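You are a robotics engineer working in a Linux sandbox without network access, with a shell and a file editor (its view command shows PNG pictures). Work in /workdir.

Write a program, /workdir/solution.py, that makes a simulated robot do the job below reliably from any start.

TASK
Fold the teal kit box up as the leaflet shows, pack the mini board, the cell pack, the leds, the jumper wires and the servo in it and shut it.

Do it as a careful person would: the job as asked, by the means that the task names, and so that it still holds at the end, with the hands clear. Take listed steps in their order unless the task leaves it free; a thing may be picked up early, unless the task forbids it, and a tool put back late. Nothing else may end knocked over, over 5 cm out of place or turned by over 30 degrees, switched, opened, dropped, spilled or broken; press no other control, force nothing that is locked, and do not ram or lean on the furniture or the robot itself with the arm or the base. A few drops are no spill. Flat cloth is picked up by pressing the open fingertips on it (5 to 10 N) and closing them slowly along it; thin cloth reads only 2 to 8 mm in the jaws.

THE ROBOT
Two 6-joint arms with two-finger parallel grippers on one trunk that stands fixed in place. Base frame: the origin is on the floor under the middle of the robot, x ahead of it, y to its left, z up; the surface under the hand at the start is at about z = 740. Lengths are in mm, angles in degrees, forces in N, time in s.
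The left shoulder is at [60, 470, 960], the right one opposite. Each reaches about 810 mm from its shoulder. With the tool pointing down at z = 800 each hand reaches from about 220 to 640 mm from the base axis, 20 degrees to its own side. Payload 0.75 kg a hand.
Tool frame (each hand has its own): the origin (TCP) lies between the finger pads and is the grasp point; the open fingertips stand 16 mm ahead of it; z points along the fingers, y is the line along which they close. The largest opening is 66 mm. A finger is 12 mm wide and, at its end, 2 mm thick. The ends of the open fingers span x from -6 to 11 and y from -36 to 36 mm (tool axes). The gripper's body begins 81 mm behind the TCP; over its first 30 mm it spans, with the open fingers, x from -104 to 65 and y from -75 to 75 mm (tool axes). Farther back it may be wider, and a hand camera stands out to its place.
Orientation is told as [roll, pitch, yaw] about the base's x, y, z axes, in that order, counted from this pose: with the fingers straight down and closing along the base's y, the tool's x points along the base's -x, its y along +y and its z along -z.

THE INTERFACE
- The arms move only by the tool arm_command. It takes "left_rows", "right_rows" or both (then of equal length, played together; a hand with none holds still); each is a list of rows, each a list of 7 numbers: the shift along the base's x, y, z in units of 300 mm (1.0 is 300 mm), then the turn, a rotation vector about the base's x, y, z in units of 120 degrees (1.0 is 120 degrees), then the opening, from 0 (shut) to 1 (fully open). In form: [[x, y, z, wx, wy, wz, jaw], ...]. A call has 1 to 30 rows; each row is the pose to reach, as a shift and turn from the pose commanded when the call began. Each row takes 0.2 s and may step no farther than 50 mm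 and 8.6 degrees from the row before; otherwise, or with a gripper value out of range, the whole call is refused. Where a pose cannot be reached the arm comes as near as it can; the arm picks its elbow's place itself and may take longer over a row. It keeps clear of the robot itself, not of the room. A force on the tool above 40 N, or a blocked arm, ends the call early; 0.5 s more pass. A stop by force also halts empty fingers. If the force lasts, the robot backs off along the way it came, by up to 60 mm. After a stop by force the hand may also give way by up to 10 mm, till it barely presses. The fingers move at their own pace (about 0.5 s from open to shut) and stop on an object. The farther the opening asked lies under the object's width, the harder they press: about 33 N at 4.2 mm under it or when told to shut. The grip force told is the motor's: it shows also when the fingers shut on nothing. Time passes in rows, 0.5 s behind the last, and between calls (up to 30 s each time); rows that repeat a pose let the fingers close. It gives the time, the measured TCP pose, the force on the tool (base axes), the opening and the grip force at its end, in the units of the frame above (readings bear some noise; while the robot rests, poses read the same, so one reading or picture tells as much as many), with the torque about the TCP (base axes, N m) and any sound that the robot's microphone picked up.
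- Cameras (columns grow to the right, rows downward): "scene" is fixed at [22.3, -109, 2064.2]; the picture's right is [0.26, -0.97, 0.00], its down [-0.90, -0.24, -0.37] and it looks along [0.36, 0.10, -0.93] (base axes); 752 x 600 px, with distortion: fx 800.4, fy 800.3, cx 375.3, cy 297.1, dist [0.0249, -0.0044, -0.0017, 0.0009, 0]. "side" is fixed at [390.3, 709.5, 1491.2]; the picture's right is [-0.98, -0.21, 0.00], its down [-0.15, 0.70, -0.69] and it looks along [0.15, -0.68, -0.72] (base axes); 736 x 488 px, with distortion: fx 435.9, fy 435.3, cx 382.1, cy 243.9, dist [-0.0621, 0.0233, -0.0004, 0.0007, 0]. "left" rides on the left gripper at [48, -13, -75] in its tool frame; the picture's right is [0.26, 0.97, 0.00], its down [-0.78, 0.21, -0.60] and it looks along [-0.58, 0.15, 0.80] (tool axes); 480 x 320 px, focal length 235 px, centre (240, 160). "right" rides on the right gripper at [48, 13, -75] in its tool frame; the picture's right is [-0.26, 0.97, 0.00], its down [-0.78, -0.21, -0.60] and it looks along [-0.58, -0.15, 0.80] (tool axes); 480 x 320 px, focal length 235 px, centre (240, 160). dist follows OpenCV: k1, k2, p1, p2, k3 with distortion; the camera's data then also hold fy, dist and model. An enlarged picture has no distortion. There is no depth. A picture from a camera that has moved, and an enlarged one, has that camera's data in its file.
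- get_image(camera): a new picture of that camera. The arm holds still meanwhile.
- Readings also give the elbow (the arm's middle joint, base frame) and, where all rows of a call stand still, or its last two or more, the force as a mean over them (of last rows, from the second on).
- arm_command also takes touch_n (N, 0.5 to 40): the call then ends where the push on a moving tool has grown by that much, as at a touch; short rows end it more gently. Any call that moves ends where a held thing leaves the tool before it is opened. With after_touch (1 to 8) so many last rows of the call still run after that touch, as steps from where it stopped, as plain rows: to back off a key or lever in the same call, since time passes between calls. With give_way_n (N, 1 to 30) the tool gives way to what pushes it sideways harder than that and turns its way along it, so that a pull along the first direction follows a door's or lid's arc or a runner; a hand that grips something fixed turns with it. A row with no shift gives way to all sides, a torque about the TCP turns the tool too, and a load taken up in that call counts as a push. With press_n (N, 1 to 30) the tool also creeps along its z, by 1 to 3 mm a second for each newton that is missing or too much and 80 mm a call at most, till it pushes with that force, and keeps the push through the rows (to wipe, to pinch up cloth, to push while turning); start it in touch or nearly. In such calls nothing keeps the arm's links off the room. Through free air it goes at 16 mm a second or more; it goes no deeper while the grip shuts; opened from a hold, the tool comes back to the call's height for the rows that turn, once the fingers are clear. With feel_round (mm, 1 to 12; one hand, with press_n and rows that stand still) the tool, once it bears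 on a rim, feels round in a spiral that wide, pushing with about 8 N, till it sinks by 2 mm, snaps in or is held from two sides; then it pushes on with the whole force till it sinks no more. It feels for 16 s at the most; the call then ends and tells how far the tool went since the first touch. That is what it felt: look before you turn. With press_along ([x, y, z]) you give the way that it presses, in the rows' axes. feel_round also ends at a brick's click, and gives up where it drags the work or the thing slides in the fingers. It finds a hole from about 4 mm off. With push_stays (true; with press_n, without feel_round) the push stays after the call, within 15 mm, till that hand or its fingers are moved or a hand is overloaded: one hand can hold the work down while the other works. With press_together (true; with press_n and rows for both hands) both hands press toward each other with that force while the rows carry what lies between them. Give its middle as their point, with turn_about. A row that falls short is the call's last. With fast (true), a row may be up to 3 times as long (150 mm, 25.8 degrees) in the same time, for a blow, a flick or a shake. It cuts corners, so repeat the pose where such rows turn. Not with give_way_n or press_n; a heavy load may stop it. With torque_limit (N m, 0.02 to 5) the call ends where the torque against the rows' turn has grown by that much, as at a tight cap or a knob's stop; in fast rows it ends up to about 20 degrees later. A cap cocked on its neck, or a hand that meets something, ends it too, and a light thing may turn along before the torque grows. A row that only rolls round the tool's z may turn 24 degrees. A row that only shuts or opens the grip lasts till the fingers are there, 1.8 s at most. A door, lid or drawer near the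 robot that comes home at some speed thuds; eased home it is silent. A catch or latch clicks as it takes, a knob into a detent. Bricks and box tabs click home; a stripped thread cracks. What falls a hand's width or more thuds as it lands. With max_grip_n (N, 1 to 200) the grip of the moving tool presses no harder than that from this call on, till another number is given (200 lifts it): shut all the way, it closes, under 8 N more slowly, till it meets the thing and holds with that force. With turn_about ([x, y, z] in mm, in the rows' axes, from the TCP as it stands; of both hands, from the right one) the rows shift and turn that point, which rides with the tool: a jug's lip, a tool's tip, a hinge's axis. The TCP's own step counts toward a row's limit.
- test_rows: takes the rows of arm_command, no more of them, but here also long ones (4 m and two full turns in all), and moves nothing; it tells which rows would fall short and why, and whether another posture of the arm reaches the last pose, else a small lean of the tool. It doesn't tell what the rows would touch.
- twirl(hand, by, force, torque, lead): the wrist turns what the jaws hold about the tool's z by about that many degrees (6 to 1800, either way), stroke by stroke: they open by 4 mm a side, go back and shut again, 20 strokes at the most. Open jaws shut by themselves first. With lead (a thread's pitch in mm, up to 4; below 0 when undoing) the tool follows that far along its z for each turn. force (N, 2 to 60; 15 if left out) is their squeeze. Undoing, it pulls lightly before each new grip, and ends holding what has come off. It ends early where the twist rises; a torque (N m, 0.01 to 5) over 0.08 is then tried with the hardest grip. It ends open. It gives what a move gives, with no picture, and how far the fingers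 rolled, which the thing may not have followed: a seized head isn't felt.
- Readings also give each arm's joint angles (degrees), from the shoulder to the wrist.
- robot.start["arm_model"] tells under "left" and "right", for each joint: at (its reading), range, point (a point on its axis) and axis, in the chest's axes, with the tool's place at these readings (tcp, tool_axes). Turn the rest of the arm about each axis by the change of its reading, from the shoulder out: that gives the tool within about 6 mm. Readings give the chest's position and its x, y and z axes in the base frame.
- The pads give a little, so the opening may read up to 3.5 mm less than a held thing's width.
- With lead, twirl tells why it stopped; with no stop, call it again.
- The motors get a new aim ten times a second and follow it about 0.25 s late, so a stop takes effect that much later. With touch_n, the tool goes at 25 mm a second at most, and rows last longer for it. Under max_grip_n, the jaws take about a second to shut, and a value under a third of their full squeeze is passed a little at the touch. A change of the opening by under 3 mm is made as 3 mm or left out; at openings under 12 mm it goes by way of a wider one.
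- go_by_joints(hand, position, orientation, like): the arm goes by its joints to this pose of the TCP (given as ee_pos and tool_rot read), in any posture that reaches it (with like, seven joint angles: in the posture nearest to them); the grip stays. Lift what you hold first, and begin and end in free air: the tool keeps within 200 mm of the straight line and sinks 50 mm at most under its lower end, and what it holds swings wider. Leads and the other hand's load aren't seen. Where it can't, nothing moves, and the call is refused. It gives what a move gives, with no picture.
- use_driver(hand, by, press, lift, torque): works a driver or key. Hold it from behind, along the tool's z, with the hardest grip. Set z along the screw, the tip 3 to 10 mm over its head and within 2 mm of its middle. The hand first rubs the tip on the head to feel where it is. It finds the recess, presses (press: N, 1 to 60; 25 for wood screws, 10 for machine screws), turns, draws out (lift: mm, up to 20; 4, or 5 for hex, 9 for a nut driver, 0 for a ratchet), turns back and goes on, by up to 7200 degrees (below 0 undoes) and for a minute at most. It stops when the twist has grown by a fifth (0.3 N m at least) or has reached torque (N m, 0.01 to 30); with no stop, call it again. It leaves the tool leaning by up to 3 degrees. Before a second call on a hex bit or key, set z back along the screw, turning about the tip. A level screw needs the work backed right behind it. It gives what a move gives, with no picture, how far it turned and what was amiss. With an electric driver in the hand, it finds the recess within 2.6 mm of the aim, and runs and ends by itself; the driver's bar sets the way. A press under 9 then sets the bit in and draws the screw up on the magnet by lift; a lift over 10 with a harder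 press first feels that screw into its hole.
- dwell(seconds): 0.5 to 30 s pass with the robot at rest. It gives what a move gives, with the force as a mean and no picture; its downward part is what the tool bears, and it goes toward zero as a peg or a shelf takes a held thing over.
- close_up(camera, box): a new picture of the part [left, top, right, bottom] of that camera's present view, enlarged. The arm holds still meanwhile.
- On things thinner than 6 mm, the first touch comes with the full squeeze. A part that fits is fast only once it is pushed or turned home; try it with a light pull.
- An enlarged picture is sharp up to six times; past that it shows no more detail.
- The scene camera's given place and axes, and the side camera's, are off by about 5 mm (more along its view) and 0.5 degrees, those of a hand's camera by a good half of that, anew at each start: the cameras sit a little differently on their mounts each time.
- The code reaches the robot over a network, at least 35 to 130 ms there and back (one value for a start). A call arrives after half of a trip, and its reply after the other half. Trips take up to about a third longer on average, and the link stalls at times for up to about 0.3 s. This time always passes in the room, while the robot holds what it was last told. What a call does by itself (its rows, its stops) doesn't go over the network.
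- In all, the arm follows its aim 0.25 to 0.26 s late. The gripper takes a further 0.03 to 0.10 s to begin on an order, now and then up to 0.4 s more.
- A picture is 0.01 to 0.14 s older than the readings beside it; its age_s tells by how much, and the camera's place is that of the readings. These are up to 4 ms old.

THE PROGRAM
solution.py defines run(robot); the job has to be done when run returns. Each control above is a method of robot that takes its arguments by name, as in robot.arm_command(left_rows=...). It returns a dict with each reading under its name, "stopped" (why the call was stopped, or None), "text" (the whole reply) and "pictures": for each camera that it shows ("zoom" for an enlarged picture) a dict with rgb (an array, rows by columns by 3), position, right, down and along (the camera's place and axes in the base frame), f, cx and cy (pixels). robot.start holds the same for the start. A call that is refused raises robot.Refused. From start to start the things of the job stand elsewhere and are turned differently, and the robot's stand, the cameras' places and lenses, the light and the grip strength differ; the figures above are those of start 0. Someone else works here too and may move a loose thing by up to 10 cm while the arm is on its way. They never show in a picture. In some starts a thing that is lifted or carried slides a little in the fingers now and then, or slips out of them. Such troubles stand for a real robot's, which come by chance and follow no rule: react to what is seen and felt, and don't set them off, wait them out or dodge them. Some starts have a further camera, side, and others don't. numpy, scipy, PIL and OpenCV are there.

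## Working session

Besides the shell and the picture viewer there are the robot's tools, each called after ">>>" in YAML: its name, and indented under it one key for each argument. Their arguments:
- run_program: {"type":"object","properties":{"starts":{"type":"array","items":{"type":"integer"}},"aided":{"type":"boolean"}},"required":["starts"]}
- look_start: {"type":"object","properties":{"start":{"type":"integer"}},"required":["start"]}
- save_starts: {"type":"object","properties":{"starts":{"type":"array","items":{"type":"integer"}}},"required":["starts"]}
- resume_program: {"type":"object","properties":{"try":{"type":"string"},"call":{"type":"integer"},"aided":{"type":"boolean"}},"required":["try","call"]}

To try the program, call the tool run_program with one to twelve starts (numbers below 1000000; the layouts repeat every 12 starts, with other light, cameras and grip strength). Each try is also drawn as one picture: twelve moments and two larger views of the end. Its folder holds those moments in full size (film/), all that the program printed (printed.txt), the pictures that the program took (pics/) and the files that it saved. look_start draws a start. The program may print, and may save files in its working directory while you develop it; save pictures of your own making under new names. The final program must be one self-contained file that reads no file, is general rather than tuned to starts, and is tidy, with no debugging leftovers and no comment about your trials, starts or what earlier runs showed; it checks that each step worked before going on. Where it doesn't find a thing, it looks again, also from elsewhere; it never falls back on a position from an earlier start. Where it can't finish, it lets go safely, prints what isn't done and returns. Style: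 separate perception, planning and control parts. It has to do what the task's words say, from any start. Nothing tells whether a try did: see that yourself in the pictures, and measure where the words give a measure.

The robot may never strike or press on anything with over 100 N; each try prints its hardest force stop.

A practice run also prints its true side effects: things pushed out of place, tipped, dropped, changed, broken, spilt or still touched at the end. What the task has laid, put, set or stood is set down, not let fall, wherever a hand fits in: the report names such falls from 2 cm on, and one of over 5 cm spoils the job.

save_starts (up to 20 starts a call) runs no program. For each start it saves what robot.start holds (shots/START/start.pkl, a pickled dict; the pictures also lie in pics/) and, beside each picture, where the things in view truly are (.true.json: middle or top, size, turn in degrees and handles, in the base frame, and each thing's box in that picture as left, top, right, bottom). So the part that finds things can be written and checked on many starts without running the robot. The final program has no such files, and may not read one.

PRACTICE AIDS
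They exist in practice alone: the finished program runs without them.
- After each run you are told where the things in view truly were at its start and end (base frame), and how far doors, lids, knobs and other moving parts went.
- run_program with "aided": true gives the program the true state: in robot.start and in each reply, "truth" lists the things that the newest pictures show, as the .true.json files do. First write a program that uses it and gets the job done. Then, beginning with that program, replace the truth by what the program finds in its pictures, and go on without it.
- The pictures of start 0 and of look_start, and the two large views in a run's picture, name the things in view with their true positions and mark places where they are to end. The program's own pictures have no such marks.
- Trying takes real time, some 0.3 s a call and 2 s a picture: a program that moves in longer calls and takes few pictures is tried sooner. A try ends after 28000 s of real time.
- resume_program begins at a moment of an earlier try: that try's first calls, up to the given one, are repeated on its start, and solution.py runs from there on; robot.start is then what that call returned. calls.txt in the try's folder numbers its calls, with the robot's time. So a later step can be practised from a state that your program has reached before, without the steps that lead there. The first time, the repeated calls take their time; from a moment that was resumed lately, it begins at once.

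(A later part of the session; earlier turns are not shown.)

```bash
cd /workdir; cat src/c_see.py
```

```text
# ======================================================================== perception

WOOD_COLOUR = np.float32([0.57, 0.45, 0.325])


class View:
    """A picture with its camera."""

    def __init__(self, picture):
        self.rgb = picture["rgb"]
        self.place = np.array(picture["position"], float)
        self.axes = Rotation.from_matrix(np.array([picture[k] for k in ("right", "down", "along")]).T).as_matrix()
        self.given = self.place, self.axes
        self.focal = np.array([picture["f"], picture.get("fy", picture["f"])], float)
        self.centre = np.array([picture["cx"], picture["cy"]], float)
        self.dist = np.array(picture.get("dist", [0] * 5), float)
        smooth = cv2.GaussianBlur(self.rgb.astype(np.float32), (0, 0), 0.7)
        self.hue, self.saturation, self.value = cv2.split(cv2.cvtColor(smooth / 255, cv2.COLOR_RGB2HSV))
        wood = smooth[self.coloured((15, 48), (0.22, 0.7))]
        if len(wood) > 0.05 * self.hue.size:
            balanced = smooth * (WOOD_COLOUR / np.median(wood, 0))
            self.hue, self.saturation, self.value = cv2.split(cv2.cvtColor(balanced, cv2.COLOR_RGB2HSV))
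        self.teal_level = smooth @ np.float32([-2, 1, 1])
        self.teal = self.teal_level / (smooth.sum(-1) + 30)
        self.card = np.clip((self.teal - 0.03) / 0.2, 0, 1)

    def correct(self, pivot, errors):
        """Tilt the camera about a point (two angles) and lift it."""
        R = turn([errors[0], errors[1], 0])
        self.place = pivot + R @ (self.given[0] - pivot) + errors[2] * Z
        self.axes = R @ self.given[1]

    def depth(self, points):
        return (np.asarray(points, float) - self.place) @ self.axes[:, 2]

    def scale(self, point):
        """Pixels per millimetre at a point."""
        return self.focal[0] / self.depth(point)

    def project(self, points):
        d = (np.asarray(points, float) - self.place) @ self.axes
        z = np.maximum(d[..., 2], 1e-3)
        x, y, k = d[..., 0] / z, d[..., 1] / z, self.dist
        r = np.minimum(x * x + y * y, 2.5)
        g = 1 + r * (k[0] + r * (k[1] + r * k[4]))
        return np.stack([x * g + 2 * k[2] * x * y + k[3] * (r + 2 * x * x),
                         y * g + k[2] * (r + 2 * y * y) + 2 * k[3] * x * y], -1) * self.focal + self.centre

    def rays(self, pixels):
        flat = (np.asarray(pixels, float).reshape(-1, 2) - self.centre) / self.focal
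        if self.dist.any():
            flat = cv2.undistortPoints(flat[:, None], np.eye(3), self.dist)[:, 0]
        return np.c_[flat, np.ones(len(flat))] @ self.axes.T

    def on_level(self, pixels, z):
        """Where the pixels' rays meet a level plane."""
        rays = self.rays(pixels)
        return self.place + rays * ((z - self.place[2]) / rays[:, 2:])

    def across(self, points, along):
        """The pixels of points on an edge, and the edge's unit normals in the picture."""
        at = self.project(points)
        tangent = self.project(points + along) - at
        return at, np.c_[tangent[:, 1], -tangent[:, 0]] / (np.linalg.norm(tangent, axis=1)[:, None] + 1e-9)

    def coloured(self, hue, saturation):
        middle, half = (hue[0] + hue[1]) / 2, (hue[1] - hue[0]) / 2
        return ((np.abs(wrap(self.hue - middle)) <= half) & (self.value > 0.08)
                & (self.saturation >= saturation[0]) & (self.saturation <= saturation[1]))

    def wood(self):
        return self.coloured((18, 43), (0.22, 0.64))

    def glare(self):
        """What is much brighter than the wood around it."""
        wood = self.wood().astype(np.float32)
        width = (int(150 * self.scale(self.on_level(self.centre, TABLE)[0])),) * 2
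        around = (cv2.blur(self.value * wood, width) + 0.02 * WOOD_COLOUR[0]) / (cv2.blur(wood, width) + 0.02)
        return (self.value > 1.22 * around) & (self.teal < 0.08)

    def hide(self, balls):
        """Mark as unknown what is grey within these balls (middle, radius): the robot's arms."""
        near = np.zeros(self.card.shape, np.uint8)
        for middle, radius in balls:
            if self.depth(middle) > radius:
                cv2.circle(near, np.clip(self.project(middle), -9999, 9999).astype(int).tolist(),
                           int(radius * self.scale(middle)), 1, -1)
        width = 3 + 2 * int(2 * self.scale(TABLE * Z + 400 * X))
        grey = cv2.morphologyEx(near & (np.abs(self.teal) < 0.14), cv2.MORPH_OPEN, np.ones((width, width)))
        self.card[cv2.dilate(grey, np.ones((width, width))) > 0] = np.nan


def sample(image, pixels):
    pixels = np.clip(pixels, -9999, 9999).astype(np.float32)
    return cv2.remap(image, pixels[..., 0], pixels[..., 1], cv2.INTER_LINEAR,
                     borderMode=cv2.BORDER_CONSTANT, borderValue=(np.nan,) * 4)


def robust_fit(residuals, x, spread, scale, rounds=2):
    """Gauss-Newton with outliers weighed down and a prior of the given spread about zero."""
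    prior = 1 / np.asarray(spread, float) ** 2
    for _ in range(rounds):
        r = residuals(x)
        J = np.array([(residuals(x + 1e-3 * e) - r) / 1e-3 for e in np.eye(len(x))]).T
        w = 1 / (1 + (r / scale) ** 2) / max(1.0, scale) ** 2
        x = x - np.linalg.solve(J.T @ (J * w[:, None]) + np.diag(prior), J.T @ (w * r) + prior * x)
    return x, residuals(x)


class Plan:
    """A top view of the table in square cells: rows along x, columns along y."""

    CELL = 4.0
    CORNER = np.array([60.0, -680.0])
    SHAPE = (220, 370)
    POINTS = np.concatenate([CORNER + CELL * np.stack(np.indices(SHAPE), -1), np.full(SHAPE + (1,), TABLE)], -1)

    @classmethod
    def cells(cls, points):
        return (np.asarray(points)[..., :2] - cls.CORNER) / cls.CELL

    @classmethod
    def read(cls, grid, points):
        i = np.clip(np.round(cls.cells(points)).astype(int), 0, np.array(cls.SHAPE) - 1)
        return grid[i[..., 0], i[..., 1]]

    @classmethod
    def covered(cls, hulls):
        """The cells under the convex hulls of these sets of points."""
        grid = np.zeros(cls.SHAPE, np.uint8)
        for points in hulls:
            corners = np.round(cls.cells(points)[:, ::-1] * 16).astype(np.int32)
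            cv2.fillConvexPoly(grid, cv2.convexHull(corners), 1, shift=4)
        return grid > 0

    @classmethod
    def seen(cls, view, image):
        return np.nan_to_num(sample(image.astype(np.float32), view.project(cls.POINTS)))

    @classmethod
    def distance(cls, grid):
        """For each cell, how far it is to the nearest marked one."""
        return cv2.distanceTransform((~grid).astype(np.uint8), cv2.DIST_L2, 5) * cls.CELL


def cast(origin, rays, placings, depth=None, printed=None):
    """For each ray: how far it gets, and whether it ends on printed card (not on a cut edge or the table)."""
    depth = np.full(len(rays), np.inf) if depth is None else depth.copy()
    printed = np.zeros(len(rays), bool) if printed is None else printed.copy()
    for name, (R, t) in placings.items():
        panel = PANELS[name]
        gaps = panel.offsets - panel.normals @ R.T @ (origin - t)
        slopes = panel.normals @ R.T @ rays.T + 1e-12
        reach = gaps[:, None] / slopes
        entries = np.where(slopes < 0, reach, -np.inf)
        entry = entries.max(0)
        hit = np.flatnonzero((entry < np.where(slopes > 0, reach, np.inf).min(0)) & (entry < depth))
        depth[hit], printed[hit] = entry[hit], panel.printed[entries[:, hit].argmax(0)]
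    return depth, printed


RIMS = {name: panel.rim() for name, panel in PANELS.items()}


def rim_points(box):
    return np.vstack([RIMS[name][0] @ R.T + t for name, (R, t) in box.placings().items()])


def match_edges(view, box, reach):
    """Slide the expected look of each piece of edge across the picture, by up to reach mm.

    Gives the indices of the rim points found, their pixels, the search directions and how many were expected.
    """
    placings, step, half = box.placings(), 0.5 * view.scale(box.origin), 8
    along = np.vstack([np.cross(Z, RIMS[name][1]) @ R.T for name, (R, _) in placings.items()])
    at, normal = view.across(rim_points(box), along)

    def lines(i, n):
        return at[i, None] + normal[i, None] * step * np.arange(-n, n + 1)[None, :, None]

    expected = cast(view.place, view.rays(lines(slice(None), half)), placings)[1].reshape(len(at), -1).astype(np.float32)
    i = np.flatnonzero((expected.sum(1) >= 4) & (expected[:, 3:-3].sum(1) <= 2 * half - 8)
                       & np.isfinite(sample(view.card, lines(slice(None), half))).all(1))
    if not len(i):
        return i, at[i], normal[i], 0
    n = int(reach * 2)
    seen = np.lib.stride_tricks.sliding_window_view(sample(view.card, lines(i, half + n)), 2 * half + 1, 1)
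    wanted = cv2.GaussianBlur(expected[i], (5, 1), 1.0, borderType=cv2.BORDER_REPLICATE)
    cost = np.nan_to_num(((seen - wanted[:, None]) ** 2).sum(2), nan=2 * half)
    best = cost.argmin(1)
    k = np.flatnonzero((cost.min(1) < 1.6) & (best > 0) & (best < 2 * n))
    a, b, c = (cost[k, best[k] + j] for j in (-1, 0, 1))
    offset = step * (best[k] - n + 0.5 * (a - c) / (a - 2 * b + c + 1e-6))
    return i[k], at[i[k]] + normal[i[k]] * offset[:, None], normal[i[k]], len(i)


def fit_box(view, box, spreads, reaches, pivot=None):
    """Fit the box's place, the folds named in spreads and, given a pivot, the camera's errors to its edges.

    Gives the box, the share of its edges that agree, and the camera's errors.
    """
    def guess(x):
        if pivot is not None:
            view.correct(pivot, x[-3:])
        return box.put(box.moved(*x[:3])).folded({name: box[name] + d for name, d in zip(spreads, x[3:])})

    def residuals(x):
        return ((view.project(rim_points(guess(x))[i]) - pixels) * normals).sum(1) / view.scale(box.origin)

    spread = [20, 20, 10, *spreads.values()] + [0.2, 0.2, 5] * (pivot is not None)
    x = np.zeros(len(spread))
    for reach in reaches:
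        i, pixels, normals, expected = match_edges(view, guess(x), reach)
        if len(i) < 25:
            return box, 0.0, np.zeros(3)
        x, misses = robust_fit(residuals, x, spread, max(0.4, reach / 5))
    return guess(x), (np.abs(misses) < 1.2).sum() / expected, x[-3:]


def search_box(view, box, turns):
    """The place at which the box's silhouette, turned by one of these angles, best covers what is teal."""
    seen = Plan.seen(view, np.nan_to_num(view.card, nan=0.5) - 0.5)
    spectrum = np.fft.rfft2(seen, (512, 512))
    found = []
    for angle in turns:
        trial = box.put(box.moved(0, 0, angle))
        shadow = Plan.covered(view.on_level(view.project(h), TABLE) for h in trial.hulls().values())
        score = np.fft.irfft2(spectrum * np.fft.rfft2(shadow, (512, 512)).conj())
        shift = wrap(np.array(np.unravel_index(score.argmax(), score.shape)), 512) * Plan.CELL
        found.append((score.max() - 0.2 * shadow.sum(), *(box.origin[:2] + shift), wrap(trial.yaw)))
    return box.put(Frame(*max(found)[1:]))


def choose_folds(view, box, doubt):
    """The box with that combination of the doubtful folds (panel: angles) which looks most like the picture."""
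    options = [box.folded(dict(zip(doubt, angles))) for angles in itertools.product(*doubt.values())]
    moving = {n for name in doubt for n in carried_by(name)}
    corners = view.project(np.vstack([h for option in options for n, h in option.hulls().items() if n in moving]))
    low, high = corners.min(0) - 5, corners.max(0) + 5
    pixels = low + (high - low) * np.random.default_rng(0).random((120, 120, 2))
    seen = sample(view.card, pixels).ravel()
    rays, seen = view.rays(pixels)[np.isfinite(seen)], seen[np.isfinite(seen)]
    rest = cast(view.place, rays, {n: p for n, p in box.placings().items() if n not in moving})

    def mismatch(option):
        placings = {n: p for n, p in option.placings().items() if n in moving}
        return np.abs(cast(view.place, rays, placings, *rest)[1] - seen).sum()

    return min(options, key=mismatch)


def fit_packet(view, rough, outline):
    """Fit a packet's silhouette to an outline in the picture; gives the mean miss in mm and the packet."""
    ways = np.array([[cos(a), sin(a)] for a in range(0, 360, 10)]).T
    extent, scale = (outline @ ways).max(0), view.scale(rough.origin)

    def residuals(d):
        return ((view.project(rough.put(rough.moved(*d[:3])).points()) @ ways).max(0) + d[3] - extent) / scale

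    d, misses = robust_fit(residuals, np.zeros(4), [15, 15, 20, 0.4], 2.0, rounds=4)
    return np.sqrt(np.mean(misses ** 2)), rough.put(rough.moved(*d[:3]))


def outlines(mask):
    """The outlines of the mask's solid, roughly convex patches."""
    mask = cv2.morphologyEx(mask.astype(np.uint8), cv2.MORPH_CLOSE, np.ones((3, 3)))
    contours = cv2.findContours(mask, cv2.RETR_EXTERNAL, cv2.CHAIN_APPROX_SIMPLE)[0]
    mask = cv2.morphologyEx(cv2.drawContours(mask, contours, -1, 1, -1), cv2.MORPH_OPEN, np.ones((3, 3)))
    for contour in cv2.findContours(mask, cv2.RETR_EXTERNAL, cv2.CHAIN_APPROX_SIMPLE)[0]:
        outline = cv2.convexHull(contour)[:, 0].astype(np.float32)
        if len(outline) >= 4 and cv2.contourArea(contour) > 0.6 * cv2.contourArea(outline):
            yield outline


def as_packet(view, name, outline):
    """The ways in which an outline could be this packet, lying flat or else on a side, each with its miss."""
    size = PACKETS[name].size
    (x, y), sides, angle = cv2.minAreaRect(view.on_level(outline, TABLE + 12)[:, :2].astype(np.float32))
    if max(sides) > 30 and 0.4 < np.prod(sides) / size[:2].prod() < 2.5:
        for order, doubt in (([0, 1, 2], 0), ([0, 2, 1], 1.2), ([1, 2, 0], 1.4)):
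            for yaw in (angle, angle + 90):
                miss, packet = fit_packet(view, Packet(name, x, y, yaw, size[order]), outline)
                yield miss + doubt, packet


def find_packets(view):
    """The packets in a picture, by name. Glare may bleach a packet's top, so that only its size tells it."""
    glare, found = view.glare(), []
    for name, kind in PACKETS.items():
        plain = view.coloured(kind.hue, kind.saturation) & (view.value > kind.value)
        paled = glare & view.coloured(np.add(kind.hue, (-6, 6)), (0, kind.saturation[1]))
        for mask, doubt in ((plain, 0), (plain | paled, 0.2), (plain | glare, 0.9)):
            found += [(miss + doubt, p) for outline in outlines(mask) for miss, p in as_packet(view, name, outline)]
    packets = {}
    for miss, packet in sorted(found, key=lambda f: f[0]):
        if miss < 2.6 and all(np.linalg.norm(packet.origin - p.origin) > 20 for p in packets.values()):
            packet.miss = miss
            packets.setdefault(packet.name, packet)
    return packets


class Table:
    """The table top and the other things on it, as one picture shows them."""

    def __init__(self, view, own):
        """own: the hulls of the job's things, which are not counted as other things."""
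        wood = Plan.seen(view, view.wood()) > 0.5
        _, labels, stats, _ = cv2.connectedComponentsWithStats(
            cv2.morphologyEx(wood.astype(np.uint8), cv2.MORPH_OPEN, np.ones((3, 3))))
        large = 1 + np.flatnonzero(stats[1:, cv2.CC_STAT_AREA] > 300)
        self.top = Plan.covered([Plan.POINTS[np.isin(labels, large)]])
        self.inside = Plan.distance(~self.top)
        shadows = Plan.covered(view.on_level(view.project(h), TABLE) for h in own)
        other = (self.inside > 10) & ~wood & (Plan.distance(shadows) > 7)
        other = cv2.morphologyEx(other.astype(np.uint8), cv2.MORPH_OPEN, np.ones((2, 2)))
        _, labels, stats, _ = cv2.connectedComponentsWithStats(other)
        self.other = other > 0
        self.tall = self.other & (stats[:, cv2.CC_STAT_AREA] > 600)[labels]


def find_rim(view, points, outward, reach):
    """Search up to reach pixels to either side of each point for a step from teal to bare table.

    Gives the indices of the points found, their pixels and the search directions.
    """
    at, normal = view.across(points, np.cross(Z, outward))
    normal *= np.sign(((view.project(points + outward) - at) * normal).sum(1))[:, None]
    steps = np.arange(-reach - 4, reach + 4.1, 0.5)
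    line = at[:, None] + normal[:, None] * steps[None, :, None]
    teal, level = sample(view.teal, line), sample(view.teal_level, line)
    on_rim = (teal[:, :-16] > 0.2) & (teal[:, 16:] < -0.12)
    score = np.nan_to_num(np.where(on_rim, level[:, 6:-10] - level[:, 10:-6], 0))
    best = score.argmax(1)
    i = np.flatnonzero((score.max(1) > 15) & (best > 0) & (best < score.shape[1] - 1) & (view.depth(points) > 20))
    a, b, c = (score[i, best[i] + k] for k in (-1, 0, 1))
    offset = steps[8:-8][best[i]] + 0.25 * (a - c) / (a - 2 * b + c - 1e-6)
    return i, at[i] + normal[i] * offset[:, None], normal[i]


def blank_rim(box):
    """Points on the upper rim of the flat blank, with their outward normals."""
    points, normals = (np.vstack([rim[k] for rim in RIMS.values()]) for k in (0, 1))
    free = [not any(panel.covers(p[:2]) for panel in PANELS.values()) for p in points + 4 * normals]
    return box.at(points[free] + CARD / 2 * Z), box.dir(normals[free])


def calibrate_arm(model, shots):
    """Fit an arm's errors to hand pictures (view, joints, mount, box) of the flat blank.

    Gives the number of rim points that agree, and the median miss in pixels.
    """
    rims = [blank_rim(box) for *_, box in shots]

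    def place(errors):
        for view, q, mount, _ in shots:
            view.place, view.axes = model.camera(q, mount, errors)

    def residuals(errors):
        place(errors)
        return np.concatenate([((shot[0].project(points[i]) - pixel) * normal).sum(1)
                               for shot, (points, _), (i, pixel, normal) in zip(shots, rims, found)])

    for reach in (45, 35, 24, 14, 8, 5, 4):
        place(model.errors)
        found = [find_rim(shot[0], *rim, reach) for shot, rim in zip(shots, rims)]
        model.errors, misses = robust_fit(residuals, model.errors, model.SPREAD / 2, max(0.7, reach / 6))
    return int((np.abs(misses) < 1.5).sum()), np.median(np.r_[np.abs(misses), 9])


def angles(low, high, step=1.5):
    return np.arange(low, high + 0.01, step)


class Eyes:
    """Keeps track of the box, the packets and the table by the scene camera."""

    def __init__(self, rig):
        self.rig = rig
        self.overview = View(rig.robot.start["pictures"]["scene"])
        self.pivot, self.errors = np.array([400, 0, TABLE]), np.zeros(3)
        self.box = None
        self.packets = {}
        self.packed = {}
        self.table = None

    def view(self, points=None, margin=40):
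        """A new picture: the whole scene, or these points enlarged."""
        if points is None:
            picture = self.rig.call("get_image", camera="scene")["pictures"]["scene"]
        else:
            pixels, pad = self.overview.project(points), margin * self.overview.scale(points[0])
            size = np.array(self.overview.card.shape[::-1])
            part = np.r_[np.clip(pixels.min(0) - pad, 0, size - 60), np.clip(pixels.max(0) + pad, 60, size)]
            picture = self.rig.call("close_up", camera="scene", box=part.astype(int).tolist())["pictures"]["zoom"]
        view = View(picture)
        view.correct(self.pivot, self.errors)
        view.hide(self.rig.bulk())
        return view

    def find_blank(self):
        """Find the flat blank anywhere on the table, and true the camera on its known outline."""
        for _ in range(3):
            view = self.view()
            box = search_box(view, Box(*self.pivot[:2], 0), range(-180, 180, 6))
            box = search_box(view, box, range(-4, 5))
            box, agreement, errors = fit_box(self.view(box.points()), box, {}, (12, 6, 3, 2), self.pivot)
            if agreement > 0.5:
                self.box, self.errors = box, errors
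                return
        raise Trouble("the teal blank is not to be seen")

    def look(self, *doubts):
        """Find the box anew. Each doubt (panel: angles) names folds that may have changed."""
        box = self.box
        for _ in range(4):
            widest = [box.folded({name: min(a, key=abs) for d in doubts for name, a in d.items()}), box]
            view = self.view(np.vstack([b.points() for b in widest]))
            tries = [fit_box(view, b, {}, (10, 5, 2.5)) for b in (box, search_box(view, box, range(-6, 7, 3)))]
            seen = max(tries, key=lambda t: t[1])[0]
            for doubt in doubts:
                seen = choose_folds(view, seen, doubt)
            spreads = {name: 0.4 for name, fold in seen.folds.items() if fold}
            spreads |= {name: 1.5 for doubt in doubts for name in doubt}
            seen, agreement, _ = fit_box(view, seen, spreads, (5, 2.5, 2))
            if agreement > 0.35 and np.linalg.norm(seen.origin - box.origin) < 35:
                self.box = seen
                return seen
            box = search_box(self.view(), box, range(-45, 46, 3))
        raise Trouble("the box does not look as it should")

    def see_unmoved(self, mm=9, degrees=4):
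        before = self.box
        if not self.look().is_near(before, mm, degrees):
            raise Trouble("the box has moved")

    def survey(self):
        """Find the packets and map the table. Packets that were put into the box go along with it."""
        whole = self.view()
        seen = find_packets(whole)
        places = [p.origin for p in seen.values()]
        if len(seen | self.packed) < len(PACKETS) or not places:
            places += [[x, y, TABLE] for x in (260, 700) for y in (-450, 0)]
        seen |= find_packets(self.view(np.array(places), 70))
        carried = {name: packet.put(packet.carried(box, self.box)) for name, (packet, box) in self.packed.items()}
        self.packets = seen | {name: p for name, p in carried.items() if seen.get(name, p).is_near(p, 30, 181)}
        self.table = Table(whole, [*self.box.hulls().values(), *(p.points() for p in self.packets.values())])

    def packet_near(self, packet):
        """Look for a packet with the right hand's camera, and else with the scene camera around its last place."""
        return (find_packets(self.rig.hand_view("right")[0]).get(packet.name)
                or find_packets(self.view([packet.origin], 150)).get(packet.name))
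```

```bash
cd /workdir; cat src/d_plan.py src/e_control.py
```

```text
# ======================================================================== planning

# Where the box has to lie for each part of the work, so that both arms reach it: x, y, turn.
STATIONS = {"near wall": (425, 15, 0), "far wall": (385, 12, 3), "front": (385, 10, 1), "lid": (395, -135, 0)}
# The closing direction, in the box's frame, that turns each hand's camera away from the work.
ACROSS = {"left": 0, "right": 180}
# What the wings and the tuck leave free of the box's floor: u from, u to, v from, v to.
FLOOR_ROOM = np.array([-83, 83, -65, 76.5])


def lean(frame, u, v, closing):
    """Tool axes with the hand leaning so many degrees toward +u and +v, closing along an azimuth."""
    return tool_axes(-frame.dir(np.tan(np.radians(u)), np.tan(np.radians(v)), 1),
                     frame.dir(cos(closing), sin(closing), 0))


def low_corner(R):
    """How far the lowest corner of a fingertip lies under its middle."""
    return 5 * abs(R[2, 0]) + 2 * abs(R[2, 1])


def least_lean(arm, axes, points, start=0, spare=10):
    """The first of axes(start), axes(start + 2), ... with which the arm reaches all the points."""
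    for angle in range(start, 50, 2):
        if all(arm.can_reach(p, axes(angle), spare) for p in points):
            return axes(angle)
    raise Trouble(f"the {arm.name} hand cannot reach {np.round(points[0])}")


def hand_points(tip, R, jaw):
    """Points on the outside of the fingers and of the gripper's body."""
    points = []
    for back in np.arange(0, 91, 6.0):
        wide = min(back / 62, 1)
        points += itertools.product(np.linspace(-5 - 17 * wide, 5 + 22 * wide, 5),
                                    np.array([-1, 1]) * (jaw / 2 + 2 + min(0.4 * back, 23)), [-back])
    for x0, x1, y, back in ((-20, 20, 73, 90), (40, 60, 22, 82), (-112, -20, 25, 105)):
        points += itertools.product(np.arange(x0, x1 + 1, 10), np.arange(-y, y + 1, 10), [-back, -back - 30])
    return tip + np.array(points) @ R.T


def height_map(table, box, packets):
    """How high things stand on each cell of the table."""
    grid = np.where(table.tall, 250, np.where(table.other, 20, 0)).astype(np.float32)
    for points in [*box.hulls().values(), *(p.points() for p in packets)]:
        grid = np.maximum(grid, Plan.covered([points]) * (points[:, 2].max() - TABLE))
    return grid


def is_clear(heights, tip, R, jaw):
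    """Whether the hand touches nothing at this pose and on its way there from behind."""
    points = hand_points(tip, R, jaw)
    points = np.vstack([points - back * R[:, 2] for back in (0, 20, 40)])
    return (points[:, 2] - TABLE - Plan.read(heights, points)).min() > 0.5


def swept(box, path):
    """The cells that the box passes over on its way through these frames."""
    frames = [a.toward(b, share) for a, b in zip(path, path[1:]) for share in np.linspace(0, 1, 12)]
    return Plan.covered(h for frame in frames for h in box.put(frame).hulls().values())


def plan_stations(table, box, offset):
    """The stations, shifted to the right as far as other things on the table require."""
    room = Plan.distance(table.other)
    options = [{name: Frame(x + offset[0], y + offset[1] + shift * (name != "lid"), yaw)
                for name, (x, y, yaw) in STATIONS.items()} for shift in range(0, -61, -4)]
    return max(options, key=lambda stations: min(room[swept(box, list(stations.values())[:3])].min(), 11))


def plan_drag(table, box, goal):
    """Frames through which to drag the box to a goal: at once, or first back from things beside the lid."""
    crowding = np.maximum(0, 12 - Plan.distance(table.other)) ** 2
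    paths = [[goal]] + [[box.moved(0, -back), goal] for back in (20, 40, 60, 80)]
    paths += [[Frame(box.origin[0], goal.origin[1], box.yaw), goal]]
    costs = [crowding[swept(box, [box] + path)].sum() + 20 * n for n, path in enumerate(paths)]
    return paths[int(np.argmin(costs))]


def work_zone(box, path, stations, station):
    """The cells that the box and the fingers will need on a path to a station, and from there on."""
    def patch(frame, u, v0, v1):
        return frame.at(np.array(list(itertools.product((-u, u), (v0, v1), [0]))))

    patches = [patch(stations["lid"], 98, -88, 300)]
    if station != "lid":
        path = path + [stations["far wall"], stations["front"]]
        patches += [patch(stations["front"], 200, -150, 300), patch(stations["front"], 25, -235, 0)]
    return Plan.distance(swept(box, [box, *path]) | Plan.covered(patches)) < 12


class Grasp:
    """How to take a packet: the tool's axes, the fingertips' place, the width between them and the opening."""

    def __init__(self, tip, R, width, jaw):
        self.tip, self.R, self.width, self.jaw = tip, R, width, jaw

    def carried(self, start, goal, level):
        """The same grasp once the packet has gone from one frame to another, at a height over the table."""
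        return Grasp(goal.at(start.local(self.tip)) + level * Z, goal.R @ start.R.T @ self.R, self.width,
                     self.width + 7)


def grasps(arm, packet, heights, level=0.0):
    """The grasps that the arm reaches and has room for, the most upright first."""
    found = []
    for axis, flip in itertools.product((1, 0), (1, -1)):
        closing, width = flip * packet.R[:, axis], packet.size[axis]
        for tilt in sorted(range(-42, 43, 6), key=abs) if width < 56 else []:
            R = turn(closing * tilt) @ tool_axes(-Z, closing)
            tip = packet.origin + (level + max(5, packet.size[2] - 14) + low_corner(R)) * Z + 4 * R[:, 2] * [1, 1, 0]
            if arm.can_reach(tip, R) and arm.can_reach(tip + 30 * Z, R):
                jaws = [j for j in (min(OPENING, width + 24), width + 12) if is_clear(heights, tip, R, j)]
                if jaws:
                    found.append((abs(tilt) + 9 * (axis == 0) + 5 * (jaws[0] < width + 14), Grasp(tip, R, width, jaws[0])))
                    break
    return [grasp for _, grasp in sorted(found, key=lambda f: f[0])]


def free_spots(arm, packet, table, heights, zone):
    """Frames on the table, well within reach and outside the zone, where the packet would have room."""
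    room = np.minimum(Plan.distance(heights > 0), Plan.distance(zone) + 16)
    room = np.minimum(np.minimum(room, table.inside + 10), Plan.distance(table.tall) - 50)
    places = Plan.POINTS[::2, ::2].reshape(-1, 3)
    reach = np.linalg.norm((places - arm.model.chain.shoulder)[:, :2], axis=1)
    places = places[(reach > 290) & (reach < 555) & (places[:, 0] > 285) & (Plan.read(room, places) > 20)]
    found = []
    for yaw in (90, 0):
        footprint = packet.put(Frame(0, 0, yaw)).footprint() - TABLE * Z
        least = Plan.read(room, places[:, None] + footprint).min(1)
        cost = np.linalg.norm(places - packet.origin, axis=1) - 10 * np.minimum(least, 24)
        found += [(c, Frame(*p[:2], yaw)) for c, p in zip(cost[least > 17], places[least > 17])]
    return [(frame, 0.0) for _, frame in sorted(found, key=lambda f: f[0])[:200:5]]


def slots(box, packet, heights):
    """Places in the box (frame, height): the packet's own slot, else the lowest and nearest with room."""
    slot, found = PACKETS[packet.name].slot, []
    for du, dv in itertools.product(range(-99, 100, 3), range(-75, 76, 3)):
        frame = box.moved(*(slot + [du, dv]), 90)
        if is_stowed(box, packet.put(frame), 3):
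            level = Plan.read(heights, packet.put(frame).footprint(1)).max()
            found.append((level * 20 + np.hypot(du, dv), frame, level))
    return [(frame, level) for _, frame, level in sorted(found, key=lambda f: f[0])[:400]
            if level + packet.size[2] < WALL_TOP - 10]


def is_stowed(box, packet, margin=0.0):
    """Whether the packet lies in the box, clear of where the wings and the tuck come down."""
    u, v, _ = box.local(packet.points()).T
    return ((np.array([u.min(), u.max(), v.min(), v.max()]) - FLOOR_ROOM) * [1, -1, 1, -1] >= margin).all()


def plan_transfer(arm, packet, level, goals, heights):
    """A grasp, the same grasp at a goal, and that goal: the first one (frame, height) that works. Else None."""
    takes = grasps(arm, packet, heights, level)
    for (frame, goal_level), take, half_turn in itertools.product(goals, takes, (0, 180)):
        goal = frame.moved(0, 0, half_turn)
        put = take.carried(packet, goal, goal_level - level)
        if (abs(wrap(goal.yaw - packet.yaw)) < 135 and arm.can_reach(put.tip, put.R)
                and is_clear(heights, put.tip + 2 * Z, put.R, put.jaw - 4)
                and arm.can_follow([Aim(take.tip + 30 * Z, take.R, 0, 0), Aim(put.tip + 75 * Z, put.R)])):
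            return take, put, goal
    return None


def carrying_path(take, put, heights):
    """Way points from one grasp to above another that keep the packet low, but clear of all on the way."""
    shares = np.linspace(0, 1, 3 + int(np.linalg.norm(put.tip - take.tip) / 30))
    path = [Aim(take.tip, take.R, 0, 0).toward(Aim(put.tip, put.R, 0, 0), share) for share in shares]
    under = cv2.dilate(np.minimum(heights, WALL_TOP), cv2.getStructuringElement(cv2.MORPH_ELLIPSE, (41, 41)))
    for aim in path:
        aim.tip[2] = TABLE + 22 + Plan.read(under, aim.tip)
    return path

# ======================================================================== control

DEAD_BAND = np.array([0.29, 0.68, 0.47, 0.2, 0.15, 0.3])      # joint friction, degrees
STIFFNESS = np.array([85, 200, 180, 45, 150, 10.0])           # N m per radian
SAG = np.array([[0, 0, 0], [1.0, 0.3, 0.5], [0, 0.3, 0.9], [0, 0, 0], [0, 0, 0], [0, 0, 0]])
ROW_TIME = 0.2
PARKING = {"left": np.array([300, 560, 1000.0]), "right": np.array([300, -540, 1000.0])}


class Aim:
    """A way point: fingertips' middle, tool axes, opening (mm) and the force to exert (N).

    What is left out stays as it was.
    """

    def __init__(self, tip=None, R=None, jaw=None, force=None):
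        self.tip = None if tip is None else np.asarray(tip, float)
        self.R = R
        self.jaw = jaw
        self.force = None if force is None else np.zeros(3) + force

    def after(self, last):
        return Aim(*(getattr(last, k) if getattr(self, k) is None else getattr(self, k)
                     for k in ("tip", "R", "jaw", "force")))

    def toward(self, other, share):
        return Aim(self.tip + share * (other.tip - self.tip),
                   turn(share * rotvec(other.R @ self.R.T)) @ self.R,
                   self.jaw + share * (other.jaw - self.jaw),
                   self.force + share * (other.force - self.force))


class Arm:
    """One arm: its latest readings, what is wanted of it and what it was last told."""

    def __init__(self, name, reading):
        self.name = name
        self.model = ArmModel(name)
        self.read(reading)
        self.drag = np.zeros(6)
        self.told = self.model.chain.forward(self.q)
        self.aim = Aim(jaw=OPENING, force=0)
        self.adopt()

    def read(self, reading):
        self.q = np.delete(reading[self.name + "_joint angles"], 2)
        self.width = reading[self.name + "_width"]
        self.force = np.array(reading[self.name + "_ft_force"])
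        self.read_pose = np.array(reading[self.name + "_ee_pos"]), from_rpy(reading[self.name + "_tool_rot"])

    @property
    def tip(self):
        return self.model.tip(self.q)[0]

    @property
    def R(self):
        return self.model.tip(self.q)[1]

    def adopt(self):
        """Take the place where the hand has got to as the one wanted."""
        self.aim = Aim(self.tip, self.R).after(self.aim)
        self.wanted = self.q.copy()

    def can_reach(self, tip, R, spare=8.0):
        q, left = self.model.joints(tip, R)
        return left > spare and joint_margin(q) > 4 and abs(q[4]) > 6

    def can_follow(self, aims):
        """Whether the arm can go straight through these way points without turning its wrist over."""
        last, q = aims[0], self.model.joints(aims[0].tip, aims[0].R)[0]
        for aim in aims[1:]:
            aim = aim.after(last)
            for share in np.linspace(0.1, 1, 10):
                step = last.toward(aim, share)
                new, spare = self.model.joints(step.tip, step.R, q)
                if spare < 3 or joint_margin(new) < 3 or abs(new[4]) < 8 or np.abs(new - q).max() > 40:
                    return False
                q = new
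            last = aim
        return np.abs(q - self.model.joints(last.tip, last.R)[0]).max() < 1

    def setpoint(self, q, drag, force):
        """The pose to command so that the soft joints come to q, moving against friction."""
        J, levers = self.model.chain.statics(q)
        lead = DEAD_BAND * drag - SAG @ levers + np.degrees(J.T @ force / STIFFNESS)
        return self.model.chain.forward(q + lead)

    def rows(self, aims):
        """For each aim: the pose to command, the aim itself, its joints and their direction of travel."""
        rows, q, drag = [], self.wanted, self.drag
        for aim in aims:
            new, spare = self.model.joints(aim.tip, aim.R, q)
            if spare < 1 or joint_margin(new) < 1:
                raise Trouble(f"the {self.name} hand cannot reach {np.round(aim.tip)}")
            drag, q = np.clip(drag + (new - q) / 0.1, -1, 1), new
            rows.append((self.setpoint(q, drag, aim.force), aim, q, drag))
        return rows


class Rig:
    """The robot's controls, in true coordinates."""

    def __init__(self, robot):
        self.robot = robot
        self.arms = {h: Arm(h, robot.start) for h in HANDS}
        self.left, self.right = self.arms["left"], self.arms["right"]
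        self.heard = ""

    def call(self, control, **arguments):
        try:
            reply = getattr(self.robot, control)(**arguments)
        except self.robot.Refused as refusal:
            raise Trouble(f"{control} was refused: {refusal}") from None
        if "left_ee_pos" in reply:
            for arm in self.arms.values():
                arm.read(reply)
        self.heard += str(reply.get("heard") or "")
        return reply

    def bulk(self):
        """Balls (middle, radius) that hold both arms."""
        balls = []
        for arm in self.arms.values():
            elbow, wrist, R, _ = arm.model.chain.links(arm.q)
            for a, b in ((arm.model.chain.shoulder, elbow), (elbow, wrist)):
                balls += [(a + (b - a) * share, 85) for share in np.linspace(0, 1, 6)]
            balls += [(arm.tip - back * R[:, 2], radius) for back, radius in ((30, 70), (120, 140))]
        return balls

    def hand_view(self, hand):
        """A picture by a hand's camera, with the joints and the camera's given mount."""
        arm = self.arms[hand]
        view = View(self.call("get_image", camera=hand)["pictures"][hand])
        p, R = arm.read_pose
        mount = (view.place - p) @ R, R.T @ view.axes
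        view.place, view.axes = arm.model.camera(arm.q, mount)
        return view, arm.q.copy(), mount

    def _go_by_joints(self, hand, pose, q):
        reply = self.call("go_by_joints", hand=hand, position=pose[0].tolist(), orientation=to_rpy(pose[1]).tolist(),
                          like=np.insert(q, 2, 0).tolist())
        self.arms[hand].told = pose
        if reply["stopped"]:
            self._halted([hand])
            raise Trouble(reply["stopped"])

    def _halted(self, hands):
        """After a stop, the commanded pose is the one from which the arm has sagged to where it is."""
        for arm in (self.arms[h] for h in hands):
            arm.told = arm.setpoint(arm.q, np.array([0, 1, 1, 0, 0, 0]), np.zeros(3))
            arm.aim = Aim(force=0).after(arm.aim)
            arm.adopt()

    def jump(self, hand, tip, R):
        """Go by the joints through free air; this also makes the commanded pose known."""
        arm = self.arms[hand]
        q, _ = arm.model.joints(tip, R)
        self._go_by_joints(hand, arm.model.chain.forward(q), q)
        arm.drag, arm.aim = np.zeros(6), Aim(force=0).after(arm.aim)
        arm.adopt()

    def move(self, speed=130.0, spin=35.0, hold=0, **paths):
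        """Lead one or both hands through way points, given as left=... and right=..., in step."""
        paths = {h: p if isinstance(p, list) else [p] for h, p in paths.items()}
        fine = {h: [] for h in paths}
        last = {h: self.arms[h].aim for h in paths}
        for i in range(max(map(len, paths.values()))):
            goal = {h: p[min(i, len(p) - 1)].after(last[h]) for h, p in paths.items()}
            need = max(max(np.linalg.norm(goal[h].tip - last[h].tip) / speed,
                           np.linalg.norm(rotvec(goal[h].R @ last[h].R.T)) / spin,
                           np.linalg.norm(goal[h].force - last[h].force) / 20) for h in paths)
            n = max(1, int(np.ceil(need / ROW_TIME - 1e-6)))
            for h in paths:
                fine[h] += [last[h].toward(goal[h], k / n) for k in range(1, n + 1)]
            last = goal
        rows = self._within_limits({h: self.arms[h].rows(fine[h]) for h in paths})
        rows = {h: r + r[-1:] * hold for h, r in rows.items()}
        while any(rows.values()):
            done = self._send({h: r[:30] for h, r in rows.items()})
            rows = {h: r[done:] for h, r in rows.items()}

    def _within_limits(self, rows):
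        """Split rows that step farther than the interface allows."""
        out = {h: [] for h in rows}
        before = {h: self.arms[h].told for h in rows}
        for step in zip(*rows.values()):
            shifts = {h: (r[0][0] - before[h][0], rotvec(r[0][1] @ before[h][1].T)) for h, r in zip(rows, step)}
            n = 1 + int(max(max(np.linalg.norm(d) / 47, np.linalg.norm(w) / 8.3) for d, w in shifts.values()))
            for h, row in zip(rows, step):
                (p, R), (d, w) = before[h], shifts[h]
                out[h] += [((p + d * k / n, turn(w * k / n) @ R),) + row[1:] for k in range(1, n + 1)]
                before[h] = row[0]
        return out

    def _send(self, rows):
        """Play rows; gives how many of them were done."""
        arguments = {}
        for h, part in rows.items():
            p0, R0 = self.arms[h].told
            arguments[h + "_rows"] = [
                np.r_[(p - p0) / 300, rotvec(R @ R0.T) / 120, np.clip(aim.jaw / OPENING, 0, 1)].tolist()
                for (p, R), aim, _, _ in part]
        reply = self.call("arm_command", **arguments)
        stopped = reply["stopped"] or ""
        row = re.search(r"row (\d+)", stopped)
        done = min(int(row[1]) if row else 30, len(next(iter(rows.values()))))
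        for h, part in rows.items():
            arm = self.arms[h]
            arm.told, arm.aim, arm.wanted, arm.drag = part[done - 1]
        if "left the tool" in stopped:
            for h in rows:
                self._go_by_joints(h, self.arms[h].told, self.arms[h].wanted)
        elif stopped or "out of reach" in reply["text"]:
            self._halted(rows)
            raise Trouble(stopped or "a pose was out of reach")
        return done

    def within_reach(self, hand, tip, R):
        """The nearest point toward the shoulder that the hand can get to."""
        arm = self.arms[hand]
        for _ in range(30):
            if arm.model.joints(tip, R)[1] > 8:
                break
            tip = tip + 8 * unit((arm.model.chain.shoulder - tip + HAND_LENGTH * R[:, 2]) * [1, 1, 0])
        return tip

    def rise(self, hand, height):
        """Stop pushing and go up to at least this height over the table."""
        arm = self.arms[hand]
        if arm.aim.force.any():
            arm.adopt()
            self.move(**{hand: Aim(force=0)})
        if arm.aim.tip[2] < TABLE + height - 5:
            self.move(**{hand: Aim(self.within_reach(hand, np.r_[arm.aim.tip[:2], TABLE + height], arm.aim.R))})

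    def back_off(self, hand, distance):
        """Stop pushing and draw the fingers back along themselves."""
        arm = self.arms[hand]
        arm.adopt()
        self.move(**{hand: [Aim(force=0), Aim(arm.tip - distance * arm.R[:, 2])]})

    def travel(self, hand, tip, R, jaw, height):
        """Go up to a height, across, and down to a pose."""
        arm = self.arms[hand]
        self.rise(hand, height)
        over = Aim(self.within_reach(hand, np.r_[tip[:2], max(tip[2], TABLE + height)], R), R, jaw)
        if not arm.can_follow([arm.aim, over]):
            self.rise(hand, 170)
            self.jump(hand, self.within_reach(hand, np.r_[tip[:2], max(over.tip[2], TABLE + 190)], R), R)
        self.move(speed=200, spin=40, **{hand: [over, Aim(tip)]})

    def park(self, *hands):
        """Take hands up and aside, out of the scene camera's way."""
        for hand in hands:
            if np.linalg.norm(self.arms[hand].tip - PARKING[hand]) > 40:
                self.rise(hand, 170)
                self.jump(hand, PARKING[hand], DOWN)
```

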